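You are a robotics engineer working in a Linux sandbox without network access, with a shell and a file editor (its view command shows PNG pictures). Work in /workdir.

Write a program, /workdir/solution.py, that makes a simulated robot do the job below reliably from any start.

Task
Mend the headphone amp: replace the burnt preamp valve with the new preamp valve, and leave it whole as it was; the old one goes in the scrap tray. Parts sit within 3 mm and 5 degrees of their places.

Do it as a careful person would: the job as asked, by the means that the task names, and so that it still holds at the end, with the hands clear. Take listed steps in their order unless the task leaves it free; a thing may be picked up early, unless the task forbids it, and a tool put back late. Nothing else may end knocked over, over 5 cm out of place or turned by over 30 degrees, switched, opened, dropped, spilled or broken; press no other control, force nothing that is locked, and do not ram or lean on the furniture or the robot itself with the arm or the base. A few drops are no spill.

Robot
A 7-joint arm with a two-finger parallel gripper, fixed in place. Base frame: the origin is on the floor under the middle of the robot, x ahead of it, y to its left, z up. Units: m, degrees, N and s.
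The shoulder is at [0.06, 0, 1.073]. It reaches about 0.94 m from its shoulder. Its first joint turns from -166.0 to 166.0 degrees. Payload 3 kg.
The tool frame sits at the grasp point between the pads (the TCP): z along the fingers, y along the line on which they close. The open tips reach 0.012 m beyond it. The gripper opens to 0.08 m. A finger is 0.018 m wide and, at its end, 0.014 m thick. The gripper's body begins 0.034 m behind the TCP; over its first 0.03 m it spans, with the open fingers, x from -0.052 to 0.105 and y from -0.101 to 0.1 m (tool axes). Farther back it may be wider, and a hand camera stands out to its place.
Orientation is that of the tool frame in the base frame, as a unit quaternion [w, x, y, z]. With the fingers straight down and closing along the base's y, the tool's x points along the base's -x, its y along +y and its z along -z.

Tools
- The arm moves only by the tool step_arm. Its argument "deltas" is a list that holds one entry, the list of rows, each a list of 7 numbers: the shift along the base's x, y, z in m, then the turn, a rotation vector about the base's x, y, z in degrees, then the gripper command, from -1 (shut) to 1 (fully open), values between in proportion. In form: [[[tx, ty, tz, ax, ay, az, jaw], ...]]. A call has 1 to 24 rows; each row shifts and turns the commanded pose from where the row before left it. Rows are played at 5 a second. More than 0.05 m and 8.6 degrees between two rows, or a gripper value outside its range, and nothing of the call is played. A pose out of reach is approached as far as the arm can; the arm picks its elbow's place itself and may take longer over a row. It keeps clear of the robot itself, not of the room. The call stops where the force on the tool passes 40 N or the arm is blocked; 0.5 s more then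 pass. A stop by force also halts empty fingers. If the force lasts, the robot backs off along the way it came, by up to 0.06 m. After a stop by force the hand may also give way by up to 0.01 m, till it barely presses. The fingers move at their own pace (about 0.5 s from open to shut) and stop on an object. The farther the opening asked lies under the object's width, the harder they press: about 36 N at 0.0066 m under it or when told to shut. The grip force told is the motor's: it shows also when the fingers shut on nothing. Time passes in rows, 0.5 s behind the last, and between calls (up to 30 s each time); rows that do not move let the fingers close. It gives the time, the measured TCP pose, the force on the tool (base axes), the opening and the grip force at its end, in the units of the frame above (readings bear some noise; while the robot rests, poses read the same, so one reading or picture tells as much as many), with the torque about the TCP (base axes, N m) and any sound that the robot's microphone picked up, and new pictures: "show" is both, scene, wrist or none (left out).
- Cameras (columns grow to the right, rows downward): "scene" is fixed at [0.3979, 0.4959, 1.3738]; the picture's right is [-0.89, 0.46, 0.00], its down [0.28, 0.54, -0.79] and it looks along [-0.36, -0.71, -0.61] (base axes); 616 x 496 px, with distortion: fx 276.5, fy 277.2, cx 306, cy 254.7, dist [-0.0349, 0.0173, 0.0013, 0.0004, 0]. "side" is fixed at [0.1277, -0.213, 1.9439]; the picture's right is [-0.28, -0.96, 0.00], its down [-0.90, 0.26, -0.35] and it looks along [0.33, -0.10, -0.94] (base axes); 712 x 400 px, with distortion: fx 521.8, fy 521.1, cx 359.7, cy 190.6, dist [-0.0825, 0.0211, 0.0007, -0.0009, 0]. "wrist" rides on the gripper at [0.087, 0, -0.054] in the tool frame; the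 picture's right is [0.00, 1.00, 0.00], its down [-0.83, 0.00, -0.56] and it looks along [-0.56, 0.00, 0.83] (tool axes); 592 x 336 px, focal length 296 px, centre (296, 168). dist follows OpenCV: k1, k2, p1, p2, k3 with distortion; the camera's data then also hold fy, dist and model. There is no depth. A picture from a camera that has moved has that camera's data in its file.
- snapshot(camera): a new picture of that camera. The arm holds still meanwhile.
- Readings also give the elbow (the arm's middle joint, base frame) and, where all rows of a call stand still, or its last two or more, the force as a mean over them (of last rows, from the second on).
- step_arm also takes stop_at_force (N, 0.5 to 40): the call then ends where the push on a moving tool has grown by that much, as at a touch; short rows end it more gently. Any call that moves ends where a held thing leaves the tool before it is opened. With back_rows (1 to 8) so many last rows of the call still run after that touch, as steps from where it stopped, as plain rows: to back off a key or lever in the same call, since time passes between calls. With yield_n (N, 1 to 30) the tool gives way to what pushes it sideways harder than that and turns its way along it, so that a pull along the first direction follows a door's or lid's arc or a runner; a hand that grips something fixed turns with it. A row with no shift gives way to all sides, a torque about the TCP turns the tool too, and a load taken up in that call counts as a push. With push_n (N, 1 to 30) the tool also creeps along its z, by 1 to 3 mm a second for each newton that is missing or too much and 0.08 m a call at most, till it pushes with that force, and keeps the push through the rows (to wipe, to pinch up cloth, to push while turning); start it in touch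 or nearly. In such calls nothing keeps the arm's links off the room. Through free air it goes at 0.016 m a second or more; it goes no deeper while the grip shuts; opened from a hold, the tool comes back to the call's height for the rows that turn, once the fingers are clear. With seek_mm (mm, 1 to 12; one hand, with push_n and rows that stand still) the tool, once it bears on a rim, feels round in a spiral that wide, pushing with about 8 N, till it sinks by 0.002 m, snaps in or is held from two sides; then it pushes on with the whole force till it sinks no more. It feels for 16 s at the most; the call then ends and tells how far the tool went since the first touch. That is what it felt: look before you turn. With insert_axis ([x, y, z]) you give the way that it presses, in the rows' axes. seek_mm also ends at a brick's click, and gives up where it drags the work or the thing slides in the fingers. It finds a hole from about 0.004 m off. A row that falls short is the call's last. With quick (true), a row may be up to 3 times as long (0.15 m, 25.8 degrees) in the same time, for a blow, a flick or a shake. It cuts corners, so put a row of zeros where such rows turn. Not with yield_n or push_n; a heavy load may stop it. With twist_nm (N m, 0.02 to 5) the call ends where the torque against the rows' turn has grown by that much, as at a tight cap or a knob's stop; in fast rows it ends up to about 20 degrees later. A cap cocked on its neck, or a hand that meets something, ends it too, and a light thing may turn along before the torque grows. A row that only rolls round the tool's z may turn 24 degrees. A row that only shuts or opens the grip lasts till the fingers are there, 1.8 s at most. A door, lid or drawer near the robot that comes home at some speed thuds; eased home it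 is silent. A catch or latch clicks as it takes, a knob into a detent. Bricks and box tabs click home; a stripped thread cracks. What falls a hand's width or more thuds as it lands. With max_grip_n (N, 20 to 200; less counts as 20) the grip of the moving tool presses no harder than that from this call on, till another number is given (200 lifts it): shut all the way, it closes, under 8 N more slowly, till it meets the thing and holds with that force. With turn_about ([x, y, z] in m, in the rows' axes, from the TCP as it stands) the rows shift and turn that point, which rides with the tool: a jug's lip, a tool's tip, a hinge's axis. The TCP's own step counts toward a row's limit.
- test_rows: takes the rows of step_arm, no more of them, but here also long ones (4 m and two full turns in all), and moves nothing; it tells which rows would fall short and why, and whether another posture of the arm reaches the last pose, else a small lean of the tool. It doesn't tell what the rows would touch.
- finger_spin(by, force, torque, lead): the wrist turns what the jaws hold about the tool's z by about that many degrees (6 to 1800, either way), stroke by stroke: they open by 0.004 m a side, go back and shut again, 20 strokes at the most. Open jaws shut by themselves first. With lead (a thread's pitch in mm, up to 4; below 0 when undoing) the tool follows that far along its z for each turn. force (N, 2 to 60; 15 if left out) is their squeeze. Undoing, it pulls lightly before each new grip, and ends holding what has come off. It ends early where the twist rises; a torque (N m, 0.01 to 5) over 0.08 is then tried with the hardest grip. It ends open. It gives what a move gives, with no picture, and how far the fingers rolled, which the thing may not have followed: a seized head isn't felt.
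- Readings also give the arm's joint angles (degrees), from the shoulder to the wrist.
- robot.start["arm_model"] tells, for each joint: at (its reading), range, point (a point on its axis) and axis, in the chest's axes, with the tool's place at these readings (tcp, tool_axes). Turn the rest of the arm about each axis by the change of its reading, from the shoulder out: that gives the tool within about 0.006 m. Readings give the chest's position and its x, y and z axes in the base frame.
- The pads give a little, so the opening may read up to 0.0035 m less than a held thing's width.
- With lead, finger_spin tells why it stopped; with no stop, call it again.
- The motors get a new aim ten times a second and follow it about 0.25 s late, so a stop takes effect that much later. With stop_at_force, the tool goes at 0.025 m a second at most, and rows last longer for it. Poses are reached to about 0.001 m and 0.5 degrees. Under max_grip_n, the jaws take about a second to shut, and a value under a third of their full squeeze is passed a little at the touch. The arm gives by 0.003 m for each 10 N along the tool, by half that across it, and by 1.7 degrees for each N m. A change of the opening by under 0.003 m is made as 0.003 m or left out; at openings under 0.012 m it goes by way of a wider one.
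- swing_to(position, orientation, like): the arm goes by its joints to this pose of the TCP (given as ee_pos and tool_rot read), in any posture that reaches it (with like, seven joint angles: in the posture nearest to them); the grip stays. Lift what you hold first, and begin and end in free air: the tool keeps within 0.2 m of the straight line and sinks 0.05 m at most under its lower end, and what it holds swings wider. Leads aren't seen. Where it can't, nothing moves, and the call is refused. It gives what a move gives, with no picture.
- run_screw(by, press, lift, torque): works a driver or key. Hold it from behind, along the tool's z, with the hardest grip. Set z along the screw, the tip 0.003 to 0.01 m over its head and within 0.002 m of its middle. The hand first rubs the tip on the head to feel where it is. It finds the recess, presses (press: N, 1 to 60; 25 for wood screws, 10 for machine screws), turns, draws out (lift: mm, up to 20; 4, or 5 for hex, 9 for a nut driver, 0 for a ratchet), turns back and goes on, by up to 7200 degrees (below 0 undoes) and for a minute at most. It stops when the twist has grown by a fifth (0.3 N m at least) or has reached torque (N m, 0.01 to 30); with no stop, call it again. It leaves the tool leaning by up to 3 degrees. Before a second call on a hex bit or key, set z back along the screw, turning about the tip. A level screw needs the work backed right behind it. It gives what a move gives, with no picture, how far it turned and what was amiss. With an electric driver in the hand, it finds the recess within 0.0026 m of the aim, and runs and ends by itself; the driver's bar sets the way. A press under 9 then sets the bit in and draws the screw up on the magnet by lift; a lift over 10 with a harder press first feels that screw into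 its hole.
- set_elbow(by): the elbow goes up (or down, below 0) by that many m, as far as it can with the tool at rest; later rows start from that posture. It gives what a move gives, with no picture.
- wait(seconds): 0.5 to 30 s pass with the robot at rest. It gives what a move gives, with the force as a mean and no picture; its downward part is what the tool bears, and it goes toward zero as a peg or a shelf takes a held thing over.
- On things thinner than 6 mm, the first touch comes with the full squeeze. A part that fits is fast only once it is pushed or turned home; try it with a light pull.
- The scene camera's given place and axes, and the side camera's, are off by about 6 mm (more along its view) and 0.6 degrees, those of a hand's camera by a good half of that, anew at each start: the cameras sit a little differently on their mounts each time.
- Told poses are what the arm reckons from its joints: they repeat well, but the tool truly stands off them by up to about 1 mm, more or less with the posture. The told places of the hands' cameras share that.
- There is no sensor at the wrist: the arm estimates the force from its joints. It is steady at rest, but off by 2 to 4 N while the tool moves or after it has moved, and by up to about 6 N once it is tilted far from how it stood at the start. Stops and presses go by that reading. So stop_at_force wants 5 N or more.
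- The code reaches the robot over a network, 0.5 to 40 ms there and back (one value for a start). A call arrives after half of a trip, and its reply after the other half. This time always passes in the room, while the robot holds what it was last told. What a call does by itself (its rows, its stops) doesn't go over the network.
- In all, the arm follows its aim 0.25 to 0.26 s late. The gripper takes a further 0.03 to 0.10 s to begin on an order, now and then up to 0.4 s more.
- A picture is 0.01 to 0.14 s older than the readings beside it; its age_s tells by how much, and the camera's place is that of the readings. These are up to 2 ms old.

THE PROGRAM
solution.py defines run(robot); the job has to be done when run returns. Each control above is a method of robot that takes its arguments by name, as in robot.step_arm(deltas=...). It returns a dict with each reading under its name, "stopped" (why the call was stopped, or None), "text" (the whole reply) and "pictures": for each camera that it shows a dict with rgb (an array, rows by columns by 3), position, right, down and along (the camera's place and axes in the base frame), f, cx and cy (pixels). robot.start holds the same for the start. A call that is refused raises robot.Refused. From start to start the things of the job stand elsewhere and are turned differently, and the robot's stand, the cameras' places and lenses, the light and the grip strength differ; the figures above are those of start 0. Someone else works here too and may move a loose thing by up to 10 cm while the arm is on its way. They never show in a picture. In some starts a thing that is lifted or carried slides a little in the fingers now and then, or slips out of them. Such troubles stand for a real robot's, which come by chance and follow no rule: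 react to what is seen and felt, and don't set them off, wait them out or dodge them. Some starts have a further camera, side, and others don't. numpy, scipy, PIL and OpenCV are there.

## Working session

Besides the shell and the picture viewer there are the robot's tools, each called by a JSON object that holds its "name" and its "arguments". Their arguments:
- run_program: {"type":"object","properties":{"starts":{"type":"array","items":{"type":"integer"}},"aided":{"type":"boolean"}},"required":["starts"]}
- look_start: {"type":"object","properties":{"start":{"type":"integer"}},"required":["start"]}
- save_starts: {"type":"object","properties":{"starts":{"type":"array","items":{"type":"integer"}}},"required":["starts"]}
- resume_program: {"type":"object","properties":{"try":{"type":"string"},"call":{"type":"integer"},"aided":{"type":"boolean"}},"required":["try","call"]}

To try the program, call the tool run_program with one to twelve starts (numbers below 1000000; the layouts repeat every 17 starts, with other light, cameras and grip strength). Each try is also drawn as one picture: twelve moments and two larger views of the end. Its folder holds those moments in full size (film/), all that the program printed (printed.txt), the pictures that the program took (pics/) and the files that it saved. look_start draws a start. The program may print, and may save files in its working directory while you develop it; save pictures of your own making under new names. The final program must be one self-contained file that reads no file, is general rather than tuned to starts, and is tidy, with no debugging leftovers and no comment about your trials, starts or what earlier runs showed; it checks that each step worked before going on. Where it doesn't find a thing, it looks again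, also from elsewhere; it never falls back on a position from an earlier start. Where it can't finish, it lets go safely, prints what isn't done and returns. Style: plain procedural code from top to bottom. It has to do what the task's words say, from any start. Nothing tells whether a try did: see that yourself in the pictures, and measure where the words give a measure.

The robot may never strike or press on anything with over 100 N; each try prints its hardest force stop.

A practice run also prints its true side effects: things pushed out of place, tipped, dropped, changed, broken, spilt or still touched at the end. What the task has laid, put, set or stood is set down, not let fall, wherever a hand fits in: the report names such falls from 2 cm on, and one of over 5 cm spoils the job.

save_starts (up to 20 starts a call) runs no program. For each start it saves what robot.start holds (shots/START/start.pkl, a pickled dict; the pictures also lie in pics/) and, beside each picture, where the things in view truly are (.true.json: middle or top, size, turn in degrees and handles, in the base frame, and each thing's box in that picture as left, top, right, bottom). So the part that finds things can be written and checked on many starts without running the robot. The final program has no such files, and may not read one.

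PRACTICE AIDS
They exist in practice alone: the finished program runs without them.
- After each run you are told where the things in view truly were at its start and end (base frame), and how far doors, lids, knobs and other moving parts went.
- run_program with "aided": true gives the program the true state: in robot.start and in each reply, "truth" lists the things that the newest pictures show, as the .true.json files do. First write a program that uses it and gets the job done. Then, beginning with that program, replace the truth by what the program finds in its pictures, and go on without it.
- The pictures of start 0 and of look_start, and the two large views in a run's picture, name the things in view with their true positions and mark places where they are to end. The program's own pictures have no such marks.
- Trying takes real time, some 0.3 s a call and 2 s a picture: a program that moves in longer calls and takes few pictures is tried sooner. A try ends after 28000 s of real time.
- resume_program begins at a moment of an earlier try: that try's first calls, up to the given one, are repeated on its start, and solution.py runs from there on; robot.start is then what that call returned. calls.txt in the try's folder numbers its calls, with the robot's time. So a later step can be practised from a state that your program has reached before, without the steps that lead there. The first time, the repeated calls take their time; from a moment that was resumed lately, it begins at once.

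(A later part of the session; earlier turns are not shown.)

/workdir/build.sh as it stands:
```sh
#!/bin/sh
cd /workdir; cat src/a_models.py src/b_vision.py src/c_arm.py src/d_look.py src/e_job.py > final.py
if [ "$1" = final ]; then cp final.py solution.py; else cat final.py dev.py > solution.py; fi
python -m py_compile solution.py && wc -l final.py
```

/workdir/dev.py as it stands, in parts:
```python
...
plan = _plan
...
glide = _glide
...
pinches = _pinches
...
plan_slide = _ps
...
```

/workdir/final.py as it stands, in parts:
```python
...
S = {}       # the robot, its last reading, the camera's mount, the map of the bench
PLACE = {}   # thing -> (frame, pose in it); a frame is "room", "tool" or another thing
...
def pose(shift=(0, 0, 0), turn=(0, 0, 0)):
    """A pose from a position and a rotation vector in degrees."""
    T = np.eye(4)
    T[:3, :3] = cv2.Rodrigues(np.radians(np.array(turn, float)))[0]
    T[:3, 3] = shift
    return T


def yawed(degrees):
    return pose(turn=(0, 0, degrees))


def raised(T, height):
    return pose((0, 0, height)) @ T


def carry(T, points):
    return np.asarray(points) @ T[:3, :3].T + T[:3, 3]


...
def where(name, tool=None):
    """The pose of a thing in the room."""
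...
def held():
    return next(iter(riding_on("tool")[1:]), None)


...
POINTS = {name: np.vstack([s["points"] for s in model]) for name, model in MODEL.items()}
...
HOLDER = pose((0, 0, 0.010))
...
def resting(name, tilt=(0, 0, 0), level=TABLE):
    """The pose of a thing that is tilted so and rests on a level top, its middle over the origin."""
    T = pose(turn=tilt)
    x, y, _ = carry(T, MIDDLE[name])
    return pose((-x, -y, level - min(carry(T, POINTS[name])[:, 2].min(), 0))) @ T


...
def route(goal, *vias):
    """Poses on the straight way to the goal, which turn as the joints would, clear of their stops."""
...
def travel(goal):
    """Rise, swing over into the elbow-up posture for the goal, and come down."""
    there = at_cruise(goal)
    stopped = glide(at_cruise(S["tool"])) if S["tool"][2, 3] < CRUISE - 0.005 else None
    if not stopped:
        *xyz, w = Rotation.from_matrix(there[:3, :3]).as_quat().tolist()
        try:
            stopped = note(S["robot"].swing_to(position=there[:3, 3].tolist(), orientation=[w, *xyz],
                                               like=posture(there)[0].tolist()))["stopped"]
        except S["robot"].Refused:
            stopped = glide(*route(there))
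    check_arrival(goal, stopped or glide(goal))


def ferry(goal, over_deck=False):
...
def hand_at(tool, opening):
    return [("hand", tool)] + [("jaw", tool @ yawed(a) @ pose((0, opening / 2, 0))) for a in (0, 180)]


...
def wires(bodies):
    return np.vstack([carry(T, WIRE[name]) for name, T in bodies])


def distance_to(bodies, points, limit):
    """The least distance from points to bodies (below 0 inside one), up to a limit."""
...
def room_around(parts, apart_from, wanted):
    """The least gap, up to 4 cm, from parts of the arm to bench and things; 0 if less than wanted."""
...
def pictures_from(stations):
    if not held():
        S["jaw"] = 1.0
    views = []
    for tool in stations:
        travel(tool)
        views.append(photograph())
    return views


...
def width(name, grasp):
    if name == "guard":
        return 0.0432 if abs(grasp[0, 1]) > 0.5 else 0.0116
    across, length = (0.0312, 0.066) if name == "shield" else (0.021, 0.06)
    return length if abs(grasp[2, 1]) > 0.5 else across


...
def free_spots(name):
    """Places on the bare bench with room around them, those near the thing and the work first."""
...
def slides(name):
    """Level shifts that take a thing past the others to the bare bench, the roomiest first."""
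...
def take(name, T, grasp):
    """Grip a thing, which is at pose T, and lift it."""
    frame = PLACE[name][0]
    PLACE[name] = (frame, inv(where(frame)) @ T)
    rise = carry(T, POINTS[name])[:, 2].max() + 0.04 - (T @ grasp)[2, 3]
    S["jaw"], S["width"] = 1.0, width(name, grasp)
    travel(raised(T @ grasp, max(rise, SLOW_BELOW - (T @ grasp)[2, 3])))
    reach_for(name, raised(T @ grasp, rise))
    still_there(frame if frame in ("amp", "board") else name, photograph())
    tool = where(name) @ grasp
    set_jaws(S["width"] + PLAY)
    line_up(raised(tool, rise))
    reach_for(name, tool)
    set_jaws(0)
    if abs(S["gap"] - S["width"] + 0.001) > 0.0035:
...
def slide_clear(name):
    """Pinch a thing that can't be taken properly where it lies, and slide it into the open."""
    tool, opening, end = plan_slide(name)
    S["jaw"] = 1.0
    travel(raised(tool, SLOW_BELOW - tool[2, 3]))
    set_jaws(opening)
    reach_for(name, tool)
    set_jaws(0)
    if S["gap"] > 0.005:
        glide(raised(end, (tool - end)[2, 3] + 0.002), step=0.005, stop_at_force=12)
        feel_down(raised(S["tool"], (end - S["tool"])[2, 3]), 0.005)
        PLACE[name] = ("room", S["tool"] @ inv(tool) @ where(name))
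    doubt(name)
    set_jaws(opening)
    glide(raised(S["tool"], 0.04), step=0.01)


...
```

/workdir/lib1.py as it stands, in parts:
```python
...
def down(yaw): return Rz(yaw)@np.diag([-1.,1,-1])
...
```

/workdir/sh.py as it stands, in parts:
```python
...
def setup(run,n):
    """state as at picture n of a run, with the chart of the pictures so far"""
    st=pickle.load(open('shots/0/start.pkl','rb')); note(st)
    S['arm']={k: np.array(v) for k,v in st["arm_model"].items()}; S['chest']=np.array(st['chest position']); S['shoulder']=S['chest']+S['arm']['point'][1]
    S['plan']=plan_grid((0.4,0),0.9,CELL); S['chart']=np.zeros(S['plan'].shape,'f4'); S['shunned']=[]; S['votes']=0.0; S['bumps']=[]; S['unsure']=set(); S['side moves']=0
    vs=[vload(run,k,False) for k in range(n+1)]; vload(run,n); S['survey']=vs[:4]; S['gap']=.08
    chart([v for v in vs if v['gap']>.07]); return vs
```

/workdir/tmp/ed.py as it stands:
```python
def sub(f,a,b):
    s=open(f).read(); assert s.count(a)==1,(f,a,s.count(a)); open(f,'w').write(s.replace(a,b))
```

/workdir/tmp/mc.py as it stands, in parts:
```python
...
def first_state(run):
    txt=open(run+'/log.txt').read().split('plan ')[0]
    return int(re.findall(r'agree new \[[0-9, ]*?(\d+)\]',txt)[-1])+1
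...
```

```bash
cd /workdir && cat > tmp/e4.py <<'EOF'
import sys; sys.path.insert(0, 'tmp')
from ed import sub
A, B, C, D, E = ['src/' + n + '.py' for n in ('a_models', 'b_vision', 'c_arm', 'd_look', 'e_job')]
sub(C, '''    """Rise, swing over into the elbow-up posture for the goal, and come down."""''',
       '''    """Rise, swing over into the elbow-up posture for the goal, and come down; an empty hand opens."""''')
sub(C, '''            stopped = glide(*route(there))
''', '''            stopped = glide(*route(there))
    if not held():
        S["jaw"] = 1.0
''')
sub(D, '''    if not held():
        S["jaw"] = 1.0
    views = []''', '''    views = []''')
sub(E, '''    S["jaw"], S["width"] = 1.0, width(name, grasp)
''', '''    while not room_around(hand_at(raised(T @ grasp, rise), 0.08), name, 0.004):
        rise += 0.01
    S["width"] = width(name, grasp)
''')
sub(E, '''    S["jaw"] = 1.0
    travel(raised(tool, SLOW''', '''    travel(raised(tool, SLOW''')
EOF
python tmp/e4.py && ./build.sh && cat > tmp/deck.py <<'EOF'
import sys; argv=sys.argv; sys.argv=sys.argv[:1]
exec(open('tmp/showfail.py').read())
res=[]
for run in argv[1:]:
    setup(run,first_state(run)); PLACE.pop('guard'); PLACE.pop('shield'); PLACE['new']=('board',HOLDER); S['jaw']=1
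    PLACE['guard']=('room',next(free_spots('guard')) @ resting('guard')) if False else ('room',pose((.3,0,0))@resting('guard'))
    PLACE['shield']=('room',pose((.3,0.1,0))@resting('shield'))
    rng=np.random.default_rng(int(run.split('start')[1]))
    for k in range(10):
        while True:
            x,y,a=rng.normal()*.025,rng.uniform(-.036,.035),rng.uniform(0,360)
            PLACE['old']=('room',where('amp')@pose((x,y,0))@yawed(a)@resting('old',(0,90,0),.05))
            p=wires([('old',where('old'))])
            if distance_to([('amp',where('amp'))],p+[0,0,.001],.01)>0 and distance_to([('old',where('old'))],carry(where('amp'),POINTS['amp'])-[0,0,.001],.01)>0: break
        c=min(plan('old','tray')[0],plan('old','lying')[0]); r='grasp'
        if np.isinf(c):
            try: plan_slide('old'); r='slide'
            except Trouble: r=f'stuck p{len(pinches("old"))} s{len(slides("old"))}'
        print(run[5:],round(x*1000),round(y*1000),round(a%180),r,flush=True)
EOF
export OMP_NUM_THREADS=1; (python tmp/deck.py runs/011_start3 runs/018_start8 > tmp/dA.txt 2>&1 & python tmp/deck.py runs/021_start28 runs/018_start12 > tmp/dB.txt 2>&1; wait); paste tmp/dA.txt tmp/dB.txt
```

```text
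1550 final.py
```

```bash
cd /workdir && ./build.sh final && wc -l final.py solution.py && awk 'length>104' final.py; cat build.sh; grep -n -i -E "trial|start [0-9]|debug|earlier run" final.py
```

```text
1550 final.py
  1550 final.py
  1550 solution.py
  3100 total
#!/bin/sh
cd /workdir; cat src/a_models.py src/b_vision.py src/c_arm.py src/d_look.py src/e_job.py > final.py
if [ "$1" = final ]; then cp final.py solution.py; else cat final.py dev.py > solution.py; fi
python -m py_compile solution.py && wc -l final.py
```

```bash
cd /workdir && cat src/e_job.py
```

```text
# ---------------------------------------------------------------- planning a move

PLAY = 0.008  # how much wider than a thing the fingers open
# The height at which a round part is held, and its radius.
GRIP = dict(shield=(0.061, 0.0156), old=(0.046, 0.0105), new=(0.046, 0.0105))


def hold(height, tilt=0, back=0):
    """The tool's pose in a thing's frame: at this height, leaning and set back from its axis."""
    return pose((-back, 0, height), (0, 180 - tilt, 0))


def slanted_hold(name, tilt, down):
    """A hold on a round part that keeps the hand off the bench whether the part lies or stands."""
    top, radius = GRIP[name]
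    return hold(top - down, tilt, 0.0175 - radius)


def width(name, grasp):
    if name == "guard":
        return 0.0432 if abs(grasp[0, 1]) > 0.5 else 0.0116
    across, length = (0.0312, 0.066) if name == "shield" else (0.021, 0.06)
    return length if abs(grasp[2, 1]) > 0.5 else across


def grasps(name, place):
    """Ways to hold a thing, the easiest first, each with a cost.

    From the top, or slanted to stand it up; just to lay it down, also across or by its ends.
    """
    if name == "guard":
        return ([(0, yawed(a) @ hold(0.107)) for a in (0, 180)]
                + [(3 + abs(tilt - 45) / 45, yawed(a) @ hold(0.107, tilt))
                   for tilt in (45, 60, 0, 90, 105) for a in (90, 270)])
    top, radius = GRIP[name]
    ways = [(0, yawed(a) @ hold(top)) for a in range(0, 360, 15 if name == "shield" else 360)]
    ways += [(2 + 50 * down, slanted_hold(name, tilt, down))
             for tilt in (40, 45, 50) for down in (0.004, 0.011)]
    if place not in ("lying", "tray"):
        return sorted(ways, key=first)
    for tilt, height, shallow, turn in itertools.product(
            (65, 90, 115, 135), np.arange(0.007, top + 0.008, 0.0035), (0, 0.002, 0.004), (0, 180)):
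        slant, along = abs(tilt - 90), abs(height - top / 2 - 0.005)
        back = max(0, 0.0145 + slant / 8000 - radius) + shallow
        if slant < 30 or height < 0.015:
            ways.append((2 + slant / 20 + 5000 * along ** 2 + 700 * shallow,
                         hold(height, tilt, back) @ yawed(turn)))
    for aside, shallow, turn in itertools.product((0, -0.004, 0.004), (0, 0.002), (90, 270)):
        across = hold(0.033 if name == "shield" else 0.03, 90, 0.004 + shallow)
        ways.append((6 + 200 * abs(aside) + 700 * shallow, across @ pose((0, aside, 0)) @ yawed(turn)))
    return sorted(ways, key=first)


def spun(name):
    """The poses of a round thing that differ only by a spin, the first with its y axis level."""
    T = where(name)
    if name == "guard" or (name == "shield" and lean(T) < 30):
        return [T]
    level = heading(-T[2, :2]) if lean(T) > 30 else 0
    return [T @ yawed(level + a) for a in range(0, 360, 15)]


def work_centre():
    return np.mean([middle("amp"), middle("board")], axis=0)


def putting_costs(name, goals, grasp):
    """For each goal that the hand has room for: a cost, the wrist's angle and the goal.

    The hand had best lean toward the work.
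    """
    costs = []
    for goal in goals:
        tool = goal @ grasp
        cost = awkwardness(tool, width(name, grasp) + PLAY, name)
        if np.isfinite(cost):
            outward = -tool[:2, 2] @ unit((goal[:3, 3] - work_centre())[:2])
            costs.append((cost + outward, wrist_angle(tool), goal))
    return costs


def first_with_room(name, choices, grasp):
    """The putting costs for the first of several sets of goals that the hand has room for."""
    return next(filter(None, (putting_costs(name, goals, grasp) for goals in choices)), [])


def best_goal(costs, tool):
    """The cost of, and the goal at, the easiest putting down for a hand that comes from this pose."""
    wrist = wrist_angle(tool)
    return min(((cost + abs(angle - wrist) / 150, goal) for cost, angle, goal in costs),
               key=first, default=(np.inf, None))


def plan(name, place):
    """The cost, the thing's pose and the grasp of the best way to take it for this place."""
    best, choices = (np.inf, None, None), goals_for(name, place)
    for cost, grasp in grasps(name, place):
        if cost + 2 > best[0]:
            break
        opening = width(name, grasp) + PLAY
        picks = [(cost + awkwardness(T @ grasp, opening, name), T) for T in spun(name)]
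        picks = [pick for pick in picks if pick[0] < best[0]]
        costs = first_with_room(name, choices, grasp) if picks else []
        for pick, T in picks:
            best = min(best, (pick + best_goal(costs, T @ grasp)[0], T, grasp), key=first)
    return best


def porch(T):
    """A pose over the socket, drawn out level to just beyond the amp's front."""
    return pose(where("amp")[:3, :3] @ (0, -0.085, 0)) @ T


def free_spots(name):
    """Places on the bare bench with room around them, those near the thing and the work first."""
    def apart(point):
        return np.linalg.norm(S["plan"] - point[:2], axis=2)

    free = S["bare"] & (relief(set(PLACE) - {name}) == 0)
    for spot in S["shunned"] + [porch(where("amp"))[:3, 3]]:
        free &= apart(spot) > 0.02
    room = cv2.distanceTransform(np.uint8(free), cv2.DIST_L2, 5) * CELL
    spokes = np.moveaxis(S["plan"] - S["shoulder"][:2], 2, 0)
    bearings = [heading(middle(fixture) - S["shoulder"]) for fixture in FIXTURES]
    outside = np.abs(heading(spokes) - heading(spokes).clip(min(bearings), max(bearings)))
    merit = (np.minimum(room, 0.14 if name == "guard" else 0.1) - 0.02 * outside
             - 0.7 * np.abs(np.hypot(*spokes) - 0.57).clip(0.11) - 0.12 * apart(middle(name)))
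    merit[room < np.ptp(POINTS[name], axis=0).max() / 2 + 0.015] = -np.inf
    while merit.max() > -0.4:
        spot = S["plan"][np.unravel_index(merit.argmax(), merit.shape)]
        merit[apart(spot) < 0.04] = -np.inf
        yield pose((*spot, 0))


def goals_for(name, place):
    """Sets of poses in which a thing may be put at a place; on the bench, one set per free spot."""
    turns = [yawed(a) for a in range(0, 360, 15)]
    if place == "amp":
        return [[where("amp") @ HOMES[name][0][1] @ T for T in (turns if name == "new" else turns[:1])]]
    if place == "board":
        return [[where("board") @ HOLDER @ T for T in turns]]
    if place == "tray":
        stances = [resting(name, (0, tilt, 0), 0.004) for tilt in (40, 90)]
        return [[where("tray") @ T @ stance for T in turns for stance in stances]]
    side = 90 * np.sign(where(name)[2, 1])
    if name == "guard":
        lying, slanted = (side, 0, 0), yawed(-side) @ hold(0.107, 45)
    else:
        lying, slanted = (0, 90, 0), slanted_hold(name, 40, 0.011)
    stance = resting(name, (0, 0, 0) if place == "aside" else lying)
    needs = [(grasps(name, place)[0][1], 3)] if place == "aside" else []
    if place == "lying" or lean(where(name)) > 30:
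        needs.append((slanted, 7))
    choices = []
    for spot in free_spots(name):
        goals = [spot @ T @ stance for T in turns]
        for grasp, limit in needs:
            costs = putting_costs(name, goals, grasp)
            least = min(map(first, costs), default=limit)
            goals = [goal for cost, _, goal in costs
                     if least < limit and (place == "aside" or cost < least + 1)]
        choices += [goals] if goals else []
        if len(choices) == 4:
            break
    return choices


def slides(name):
    """Level shifts that take a thing past the others to the bare bench, the roomiest first."""
    others = [(n, where(n)) for n in PLACE if n != name]
    points, found = wires([(name, where(name))]), []
    for bearing, length in itertools.product(range(0, 360, 15), (0.06, 0.1)):
        shift = carry(yawed(bearing), (length, 0, 0))
        rooms = [distance_to(others, points + share * shift, 0.1) for share in np.linspace(0, 1, 9)]
        if min(rooms) > min(rooms[0], 0.004) - 0.002 and S["bare"][cells(points + shift)].all():
            found.append((length / 3 - rooms[-1], shift))
    return [shift for _, shift in sorted(found, key=first)]


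def pinches(name):
    """Poses and openings of the hand that straddle a round thing at any angle, the easiest first."""
    axis, found = where(name)[:3, 2], []
    for along, yaw, tilt in itertools.product((-0.014, -0.007, 0, 0.007, 0.014), range(0, 360, 8),
                                              range(-40, 31, 10)):
        tool = pose(middle(name) + along * axis) @ yawed(yaw) @ hold(0, tilt)
        sunk = TABLE + over_bench(name) - wires(hand_at(tool, 0.08))[:, 2].min()
        tool = raised(tool, max(sunk + 0.0025, 0))
        skew = abs(tool[:3, 1] @ axis)
        opening = min(0.08, 0.012 + 2 * GRIP[name][1] + 0.07 * skew)
        cost = awkwardness(tool, opening) + 2 * skew + 60 * abs(along)
        if np.isfinite(cost):
            found.append((cost, tool, opening))
    return sorted(found, key=first)


def plan_slide(name):
    """The hand's pose, opening and last pose for sliding a round thing out of a tight spot."""
    if name in ROUND and PLACE[name][0] == "room":
        for (_, tool, opening), shift in itertools.product(pinches(name)[:10], slides(name)):
            end = pose(shift - over_bench(name) * UP) @ tool
            if (np.isfinite(awkwardness(end, opening, name))
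                    and np.isfinite(awkwardness(pose(shift / 2) @ tool, opening, name))):
                return tool, opening, end
    doubt(name)
    raise Trouble(f"the hand has no room to take the {TITLE[name]}")


# ---------------------------------------------------------------- taking and putting

def line_up(tool):
    """Bring the tool exactly to a pose that it is close to."""
    for _ in range(2):
        if not close(S["tool"], tool, 0.0003, 0.3):
            glide(tool)


def feel_down(tool, step):
    """Lower the tool toward a pose; a touch counts once it comes again at the same height."""
    for _ in range(4):
        before = S["tool"][2, 3]
        stopped = glide(tool, step=step, stop_at_force=7)
        check_hold()
        if not stopped or before - S["tool"][2, 3] < 0.002 or (S["tool"] - tool)[2, 3] < 0.004:
            break
        step = min(step, 0.003)
    return (S["tool"] - tool)[2, 3] < 0.004


def reach_for(name, tool):
    """Lower the empty hand gently; a pose at which it meets something is avoided from then on."""
    if not feel_down(tool, 0.01):
        S["bumps"].append(tool)
        doubt(name)
        raise Trouble(f"the hand met something on the way to the {TITLE[name]}")


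def take(name, T, grasp):
    """Grip a thing, which is at pose T, and lift it."""
    frame = PLACE[name][0]
    PLACE[name] = (frame, inv(where(frame)) @ T)
    rise = carry(T, POINTS[name])[:, 2].max() + 0.04 - (T @ grasp)[2, 3]
    while not room_around(hand_at(raised(T @ grasp, rise), 0.08), name, 0.004):
        rise += 0.01
    S["width"] = width(name, grasp)
    travel(raised(T @ grasp, max(rise, SLOW_BELOW - (T @ grasp)[2, 3])))
    reach_for(name, raised(T @ grasp, rise))
    still_there(frame if frame in ("amp", "board") else name, photograph())
    tool = where(name) @ grasp
    set_jaws(S["width"] + PLAY)
    line_up(raised(tool, rise))
    reach_for(name, tool)
    set_jaws(0)
    if abs(S["gap"] - S["width"] + 0.001) > 0.0035:
        doubt(name)
        set_jaws(max(S["gap"], S["width"]) + PLAY)
        raise Trouble(f"the fingers did not close on the {TITLE[name]}")
    over_socket = np.linalg.norm((where(name) - where("amp"))[:2, 3]) < 0.03
    in_hand = inv(S["tool"]) @ where(name)
    in_hand[1, 3] -= carry(in_hand, (0, 0, grasp[2, 3]))[1]
    PLACE[name] = ("tool", in_hand)
    lift = HEADROOM[name] if over_socket else 0.02
    stopped = glide(raised(S["tool"], lift), step=0.01, stop_at_force=25)
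    check_hold()
    if stopped:
        let_go(name)
        raise Trouble(f"the {TITLE[name]} does not come free")
    if over_socket:
        ferry(porch(S["tool"]), over_deck=True)


def slide_clear(name):
    """Pinch a thing that can't be taken properly where it lies, and slide it into the open."""
    tool, opening, end = plan_slide(name)
    travel(raised(tool, SLOW_BELOW - tool[2, 3]))
    set_jaws(opening)
    reach_for(name, tool)
    set_jaws(0)
    if S["gap"] > 0.005:
        glide(raised(end, (tool - end)[2, 3] + 0.002), step=0.005, stop_at_force=12)
        feel_down(raised(S["tool"], (end - S["tool"])[2, 3]), 0.005)
        PLACE[name] = ("room", S["tool"] @ inv(tool) @ where(name))
    doubt(name)
    set_jaws(opening)
    glide(raised(S["tool"], 0.04), step=0.01)


def let_go(name):
    PLACE[name] = ("room", where(name))
    S["unsure"].add(name)
    set_jaws(S["width"] + PLAY)
    glide(raised(S["tool"], 0.04), step=0.01)


def push_home(tool, force):
    """Push the held part straight down into its seat; if it bears on the rim, feel for the hole."""
    for attempt in range(3):
        short = (S["tool"] - tool)[2, 3]
        if short > 0.012 or (short < 0.0015 and (attempt or force < 10)):
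            break
        if attempt == 1 and short > 0.0055:
            play(still(5), push_n=9, seek_mm=4, insert_axis=[0, 0, -1])
        glide(raised(S["tool"], -short - force / 1100), step=0.002, stop_at_force=force + 3 * attempt)
        check_hold()


def lower(name, place, tool):
    """Lower the held thing to its place, pushing it home in a seat; tells whether it got there."""
    if feel_down(raised(tool, 0.012), 0.01):
        glide(raised(tool, -0.002), step=0.002, stop_at_force=6)
        check_hold()
    if place in ("amp", "board"):
        push_home(tool, 22 if (name, place) == ("new", "amp") else 8)
    return (S["tool"] - tool)[2, 3] < (0.004 if place in ("amp", "board") else 0.01)


def put(name, place):
    """Carry the held thing to a place, set it down and let go."""
    frame = place if place in FIXTURES else "room"
    costs = first_with_room(name, goals_for(name, place), inv(PLACE[name][1]))
    cost, goal = best_goal(costs, S["tool"])
    if np.isinf(cost):
        S["bound for"] = "aside" if place == "amp" and name in COVERS else "lying"
        raise Trouble(f"the hand has no room to put the {TITLE[name]} down")
    goal = inv(where(frame)) @ goal

    def tool():
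        return where(frame) @ goal @ inv(PLACE[name][1])

    def look():
        view = photograph()
        check_hold()
        check_in_fingers(name, view)
        if frame != "room":
            still_there(frame, view)

    rise = HEADROOM[name] if place == "amp" else 0.035
    if place == "amp" and np.linalg.norm((tool() - S["tool"])[:2, 3]) > 0.02:
        ferry(porch(raised(tool(), rise)))
        look()
    ferry(raised(tool(), rise), over_deck=place == "amp")
    for _ in range(2):
        look()
        line_up(raised(tool(), max(rise, (S["tool"] - tool())[2, 3])))
        if lower(name, place, tool()):
            let_go(name)
            if place == "aside" and lean(S["tool"]) > 165:
                S["unsure"].remove(name)
            return
        glide(raised(S["tool"], rise), step=0.01)
    if frame == "room":
        S["shunned"].append(goal[:2, 3])
    else:
        S["unsure"].add(frame)
        S["bound for"] = "aside" if name in COVERS else "lying"
    raise Trouble(f"the {TITLE[name]} does not go down into place")


def ways_toward(name, place):
    """A move, then moves that ease it: to a free spot first, or a loose neighbour out of the way."""
    yield name, place
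    if name in COVERS and place == "amp":
        yield name, "aside"
    if name in ROUND or lean(where(name)) > 30:
        S["shunned"] += [middle(name)] * (S["side moves"] > 0)
        yield name, "lying"
    for cover in COVERS:
        near = distance_to([(cover, where(cover))], middle(name)[None], 1) < 0.13
        if near and cover != name and PLACE[cover][0] == "room" and S["side moves"] < 3:
            S["shunned"].append(middle(cover))
            doubt(name)
            yield cover, "aside"


def choose_way(name, place):
    """The best plan, with its thing and place, for this move or for a side move that eases it.

    The more side moves have just been made, the more awkward the direct move may be.
    """
    plans = []
    for way in ways_toward(name, place):
        plans.append((*plan(*way), way))
        if plans[-1][0] < 13 + 10 * S["side moves"]:
            break
    cost, T, grasp, way = min(plans, key=first)
    S["side moves"] = 0 if way == (name, place) else S["side moves"] + 1
    return cost, T, grasp, way


def move(name, place):
    """Take a thing to a place, or do what brings that nearer."""
    if not held():
        cost, T, grasp, (name, S["bound for"]) = choose_way(name, place)
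        if np.isinf(cost):
            return slide_clear(name)
        take(name, T, grasp)
    put(name, S["bound for"])


# ---------------------------------------------------------------- the job

ENDS = (("old", "tray"), ("new", "amp"), ("shield", "amp"), ("guard", "amp"))


def undone():
    return [(name, place) for name, place in ENDS if PLACE[name][0] != place]


def next_move():
    """The next thing to move and its place, from where everything is now."""
    if held():
        return held(), S["bound for"]
    name, place = undone()[0]
    for cover in COVERS:
        if cover == name:
            break
        if lean(where(cover)) > 10 or where(cover)[2, 3] > TABLE + 0.004:
            name, place = cover, "aside"
            break
    if lean(where("new")) > 30 and (PLACE["guard"][0] == "amp" or name in ("old", "new")):
        return "new", "board"
    return name, "aside" if place == "amp" and lean(where(name)) > 30 else place


def withdraw():
    """Set down whatever is still held, and take the hand up."""
    name = held()
    if name:
        try:
            put(name, "aside" if name in COVERS else "lying")
        except (Trouble, S["robot"].Refused):
            if held():
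                glide(raised(S["tool"], -over_bench(name)), step=0.005, stop_at_force=6)
                let_go(name)
    glide(at_cruise(S["tool"]))


def run(robot):
    start = note(robot.start)
    arm = {key: np.array(value) for key, value in start["arm_model"].items()}
    chest = np.array(start["chest position"])
    bench = plan_grid((0.4, 0), 0.9, CELL)
    S.update(robot=robot, arm=arm, chest=chest, shoulder=chest + arm["point"][1], mount=MOUNT,
             jaw=1.0, plan=bench, chart=np.zeros(bench.shape, np.float32),
             unsure={*FIXTURES, "new"}, shunned=[], bumps=[])
    S["side moves"] = 0
    PLACE.update({name: ("room", np.eye(4)) for name in (*FIXTURES, "new")})
    PLACE.update({name: HOMES[name][0] for name in ("old", "shield", "guard")})
    setbacks = 0  # in a row
    for _ in range(40):
        try:
            if "survey" not in S:
                survey()
            for name in (*FIXTURES, "guard", "shield", "old", "new"):
                if name in S["unsure"] and (not held() or name == S["bound for"]):
                    locate(name)
            if not undone():
                break
            move(*next_move())
            setbacks = 0
        except (Trouble, robot.Refused) as trouble:
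            print(f"Setback: {trouble}.")
            setbacks += 1
            if setbacks > 7:
                break
    withdraw()
    for name, place in undone():
        print(f"Not done: the {TITLE[name]} is not in its place at the {TITLE[place]}.")
    if not undone():
        print("The amp is mended.")
```

{"name": "run_program", "arguments": {"starts": [34,35,36,37,38,39]}}

```text
start 34: the program ran to its end; ended at 580 s after 302 calls; force stops 0; side effects: none; picture: runs/024_start34/film.png
truly, at the start (base frame, m): headphone amp middle [0.478, -0.61, 0.786], turned -132.0 degrees; valve shield middle [0.463, -0.596, 0.823], turned -132.0 degrees; valve guard middle [0.463, -0.596, 0.845], turned -132.0 degrees; power valve middle [0.497, -0.558, 0.829], turned -132.0 degrees; power valve middle [0.428, -0.635, 0.829], turned -132.0 degrees; new preamp valve middle [0.569, -0.161, 0.758], turned 12.0 degrees; burnt preamp valve middle [0.463, -0.596, 0.821], turned -132.0 degrees; scrap tray inside top [0.559, -0.051, 0.744], turned -89.0 degrees; scrap tray middle [0.559, -0.051, 0.752], turned -89.0 degrees; valve board middle [0.544, -0.198, 0.749], turned -83.0 degrees
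truly, at the end (base frame, m): headphone amp middle [0.478, -0.61, 0.786], turned -132.0 degrees; valve shield middle [0.463, -0.596, 0.823], turned -132.0 degrees; valve guard middle [0.463, -0.596, 0.845], turned -132.0 degrees; power valve middle [0.497, -0.557, 0.829], turned -132.0 degrees; power valve middle [0.428, -0.635, 0.829], turned -132.0 degrees; new preamp valve middle [0.463, -0.596, 0.821], turned 151.0 degrees; burnt preamp valve middle [0.561, -0.051, 0.754], turned 178.0 degrees; scrap tray inside top [0.559, -0.051, 0.744], turned -89.0 degrees; teal band t-shirt middle [0.813, -0.621, 0.772], its own corners (two of the hem, then the upper outer ends) [[0.734, -0.625, 0.741], [0.806, -0.617, 0.741], [0.862, -0.719, 0.741], [0.758, -0.544, 0.741]], the middle of its top edge [0.897, -0.643, 0.745], 21% lying open
truly, parts that move: kitchen scale tare button slides from 0 (shut) to 2 (open) mm: -0 at the start, -0 to -0 on the way, -0 at the end; toaster browning dial turns from 0 (shut) to 250 (open) degrees: 100 at the start, 100 to 100 on the way, 100 at the end; toaster lever slides from 0 (shut) to 76 (open) mm: -0 at the start, -0 to -0 on the way, -0 at the end; toaster cancel button slides from 0 (shut) to 2 (open) mm: -0 at the start, -0 to -0 on the way, -0 at the end; heated propagator lamp switch turns from 0 (shut) to 48 (open) degrees: -0 at the start, -0 to -0 on the way, -0 at the end; heated propagator warmth selector turns from 0 (shut) to 150 (open) degrees: 0 at the start, 0 to 0 on the way, 0 at the end
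The amp is mended.

start 35: the program ran to its end; ended at 548 s after 296 calls; force stops 0; side effects: none; picture: runs/024_start35/film.png
truly, at the start (base frame, m): headphone amp middle [0.804, 0.12, 0.786], turned -93.0 degrees; valve shield middle [0.783, 0.121, 0.823], turned -93.0 degrees; valve guard middle [0.783, 0.121, 0.845], turned -93.0 degrees; power valve middle [0.786, 0.173, 0.829], turned -93.0 degrees; power valve middle [0.78, 0.069, 0.829], turned -93.0 degrees; new preamp valve middle [0.5, 0.488, 0.758], turned 58.0 degrees; scrap tray inside top [0.412, 0.552, 0.744], turned -43.0 degrees
truly, at the end (base frame, m): headphone amp middle [0.804, 0.12, 0.786], turned -93.0 degrees; valve shield middle [0.784, 0.122, 0.823], turned -95.0 degrees; valve guard middle [0.784, 0.121, 0.845], turned -93.0 degrees; power valve middle [0.786, 0.173, 0.829], turned -93.0 degrees; power valve middle [0.78, 0.069, 0.829], turned -93.0 degrees; new preamp valve middle [0.784, 0.121, 0.821], turned 162.0 degrees; burnt preamp valve middle [0.41, 0.556, 0.754], turned -130.0 degrees; scrap tray inside top [0.412, 0.552, 0.744], turned -43.0 degrees; teal band t-shirt middle [1.014, 0.348, 0.772], its own corners (two of the hem, then the upper outer ends) [[0.961, 0.289, 0.741], [1.006, 0.346, 0.741], [1.118, 0.313, 0.741], [0.921, 0.364, 0.741]], the middle of its top edge [1.089, 0.391, 0.745], 21% lying open
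truly, parts that move: heated propagator lamp switch turns from 0 (shut) to 48 (open) degrees: -0 at the start, -0 to -0 on the way, -0 at the end; heated propagator warmth selector turns from 0 (shut) to 150 (open) degrees: 0 at the start, 0 to 0 on the way, 0 at the end; kitchen scale tare button slides from 0 (shut) to 2 (open) mm: -0 at the start, -0 to -0 on the way, -0 at the end
The amp is mended.

start 36: the program ran to its end; ended at 585 s after 298 calls; force stops 0; side effects: none; picture: runs/024_start36/film.png
truly, at the start (base frame, m): headphone amp middle [0.693, 0.039, 0.786], turned -40.0 degrees; valve shield middle [0.68, 0.023, 0.823], turned -40.0 degrees; valve guard middle [0.68, 0.023, 0.845], turned -40.0 degrees; power valve middle [0.639, 0.057, 0.829], turned -40.0 degrees; power valve middle [0.72, -0.01, 0.829], turned -40.0 degrees; new preamp valve middle [0.588, 0.445, 0.756], turned 125.0 degrees; scrap tray inside top [0.457, 0.511, 0.744], turned -45.0 degrees
truly, at the end (base frame, m): headphone amp middle [0.693, 0.039, 0.786], turned -40.0 degrees; valve shield middle [0.68, 0.023, 0.823], turned -40.0 degrees; valve guard middle [0.68, 0.023, 0.845], turned -40.0 degrees; power valve middle [0.639, 0.057, 0.829], turned -40.0 degrees; power valve middle [0.72, -0.01, 0.829], turned -40.0 degrees; new preamp valve middle [0.68, 0.023, 0.821], turned 172.0 degrees; burnt preamp valve middle [0.455, 0.512, 0.754], turned 59.0 degrees; scrap tray inside top [0.457, 0.511, 0.744], turned -45.0 degrees; cress seedling middle [0.827, -0.333, 0.913], turned 125.0 degrees
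truly, parts that move: heated propagator lamp switch turns from 0 (shut) to 48 (open) degrees: -0 at the start, -0 to -0 on the way, -0 at the end; heated propagator warmth selector turns from 0 (shut) to 150 (open) degrees: 0 at the start, 0 to 0 on the way, 0 at the end; kitchen scale tare button slides from 0 (shut) to 2 (open) mm: -0 at the start, -0 to -0 on the way, -0 at the end
The amp is mended.

start 37: the program ran to its end; ended at 568 s after 298 calls; force stops 0; side effects: none; picture: runs/024_start37/film.png
truly, at the start (base frame, m): headphone amp middle [0.47, -0.503, 0.786], turned -103.0 degrees; valve shield middle [0.45, -0.498, 0.823], turned -103.0 degrees; valve guard middle [0.45, -0.498, 0.845], turned -103.0 degrees; power valve middle [0.462, -0.447, 0.829], turned -103.0 degrees; power valve middle [0.439, -0.549, 0.829], turned -103.0 degrees; new preamp valve middle [0.5, -0.252, 0.758], turned -43.0 degrees; burnt preamp valve middle [0.45, -0.498, 0.821], turned -103.0 degrees; scrap tray inside top [0.553, -0.12, 0.744], turned -91.0 degrees
truly, at the end (base frame, m): headphone amp middle [0.47, -0.503, 0.786], turned -103.0 degrees; valve shield middle [0.45, -0.498, 0.823], turned -102.0 degrees; valve guard middle [0.45, -0.499, 0.845], turned -103.0 degrees; power valve middle [0.462, -0.447, 0.829], turned -103.0 degrees; power valve middle [0.439, -0.549, 0.829], turned -103.0 degrees; new preamp valve middle [0.451, -0.499, 0.821], turned 170.0 degrees; burnt preamp valve middle [0.551, -0.117, 0.754], turned -170.0 degrees; scrap tray inside top [0.553, -0.12, 0.744], turned -91.0 degrees; valve board middle [0.535, -0.237, 0.749], turned -93.0 degrees
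truly, parts that move: toaster browning dial turns from 0 (shut) to 250 (open) degrees: 100 at the start, 100 to 100 on the way, 100 at the end; toaster lever slides from 0 (shut) to 76 (open) mm: -0 at the start, -0 to -0 on the way, -0 at the end; kitchen scale tare button slides from 0 (shut) to 2 (open) mm: -0 at the start, -0 to -0 on the way, -0 at the end; toaster cancel button slides from 0 (shut) to 2 (open) mm: -0 at the start, -0 to -0 on the way, -0 at the end
Setback: the valve guard is not where it was.
The amp is mended.

start 38: the program ran to its end; ended at 577 s after 296 calls; force stops 0; side effects: none; picture: runs/024_start38/film.png
truly, at the start (base frame, m): headphone amp middle [0.595, -0.452, 0.786], turned -155.0 degrees; valve shield middle [0.587, -0.433, 0.823], turned -155.0 degrees; valve guard middle [0.587, -0.433, 0.845], turned -155.0 degrees; power valve middle [0.634, -0.411, 0.829], turned -155.0 degrees; power valve middle [0.54, -0.456, 0.829], turned -155.0 degrees; new preamp valve middle [0.546, -0.18, 0.75], turned -102.0 degrees; scrap tray inside top [0.61, 0.04, 0.744], turned -80.0 degrees
truly, at the end (base frame, m): headphone amp middle [0.595, -0.452, 0.786], turned -155.0 degrees; valve shield middle [0.587, -0.434, 0.823], turned -156.0 degrees; valve guard middle [0.587, -0.433, 0.845], turned -154.0 degrees; power valve middle [0.634, -0.411, 0.829], turned -155.0 degrees; power valve middle [0.54, -0.456, 0.829], turned -155.0 degrees; new preamp valve middle [0.587, -0.434, 0.821], turned -20.0 degrees; burnt preamp valve middle [0.612, 0.039, 0.754], turned -167.0 degrees; scrap tray inside top [0.61, 0.04, 0.744], turned -80.0 degrees; teal band t-shirt middle [0.863, -0.521,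 0.772], its own corners (two of the hem, then the upper outer ends) [[0.784, -0.525, 0.741], [0.856, -0.517, 0.741], [0.912, -0.619, 0.741], [0.808, -0.444, 0.741]], the middle of its top edge [0.947, -0.543, 0.745], 21% lying open; valve board middle [0.58, -0.09, 0.749], turned -90.0 degrees; jacket middle [1.002, -0.317, 1.23], turned -85.0 degrees
truly, parts that move: kitchen scale tare button slides from 0 (shut) to 2 (open) mm: -0 at the start, -0 to -0 on the way, -0 at the end; heated propagator lamp switch turns from 0 (shut) to 48 (open) degrees: -0 at the start, -0 to -0 on the way, -0 at the end
Setback: the valve guard is not where it was.
The amp is mended.

start 39: the program ran to its end; ended at 543 s after 273 calls; force stops 0; side effects: none; picture: runs/024_start39/film.png
truly, at the start (base frame, m): headphone amp middle [0.494, -0.399, 0.786], turned -36.0 degrees; valve shield middle [0.482, -0.416, 0.823], turned -36.0 degrees; valve guard middle [0.482, -0.416, 0.845], turned -36.0 degrees; power valve middle [0.44, -0.386, 0.829], turned -36.0 degrees; power valve middle [0.524, -0.446, 0.829], turned -36.0 degrees; new preamp valve middle [0.551, -0.029, 0.759], turned -1.0 degrees; burnt preamp valve middle [0.482, -0.416, 0.821], turned -36.0 degrees; scrap tray inside top [0.549, 0.099, 0.744], turned -104.0 degrees; cress seedling middle [0.25, -0.77, 0.913], turned 80.0 degrees
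truly, at the end (base frame, m): headphone amp middle [0.494, -0.399, 0.786], turned -36.0 degrees; valve shield middle [0.483, -0.416, 0.823], turned -36.0 degrees; valve guard middle [0.483, -0.416, 0.845], turned -36.0 degrees; power valve middle [0.44, -0.386, 0.829], turned -36.0 degrees; power valve middle [0.524, -0.446, 0.829], turned -36.0 degrees; new preamp valve middle [0.483, -0.416, 0.821], turned 129.0 degrees; burnt preamp valve middle [0.546, 0.103, 0.754], turned 45.0 degrees; scrap tray inside top [0.549, 0.099, 0.744], turned -104.0 degrees; cress seedling middle [0.25, -0.77, 0.913], turned 80.0 degrees; heated propagator lamp switch middle [0.53, -0.864, 0.885], turned to -0.0 degrees (shut 0.0, open 48.0)
truly, parts that move: kitchen scale tare button slides from 0 (shut) to 2 (open) mm: -0 at the start, -0 to -0 on the way, -0 at the end; heated propagator lamp switch turns from 0 (shut) to 48 (open) degrees: -0 at the start, -0 to -0 on the way, -0 at the end; heated propagator warmth selector turns from 0 (shut) to 150 (open) degrees: 0 at the start, 0 to 0 on the way, 0 at the end
The amp is mended.
```

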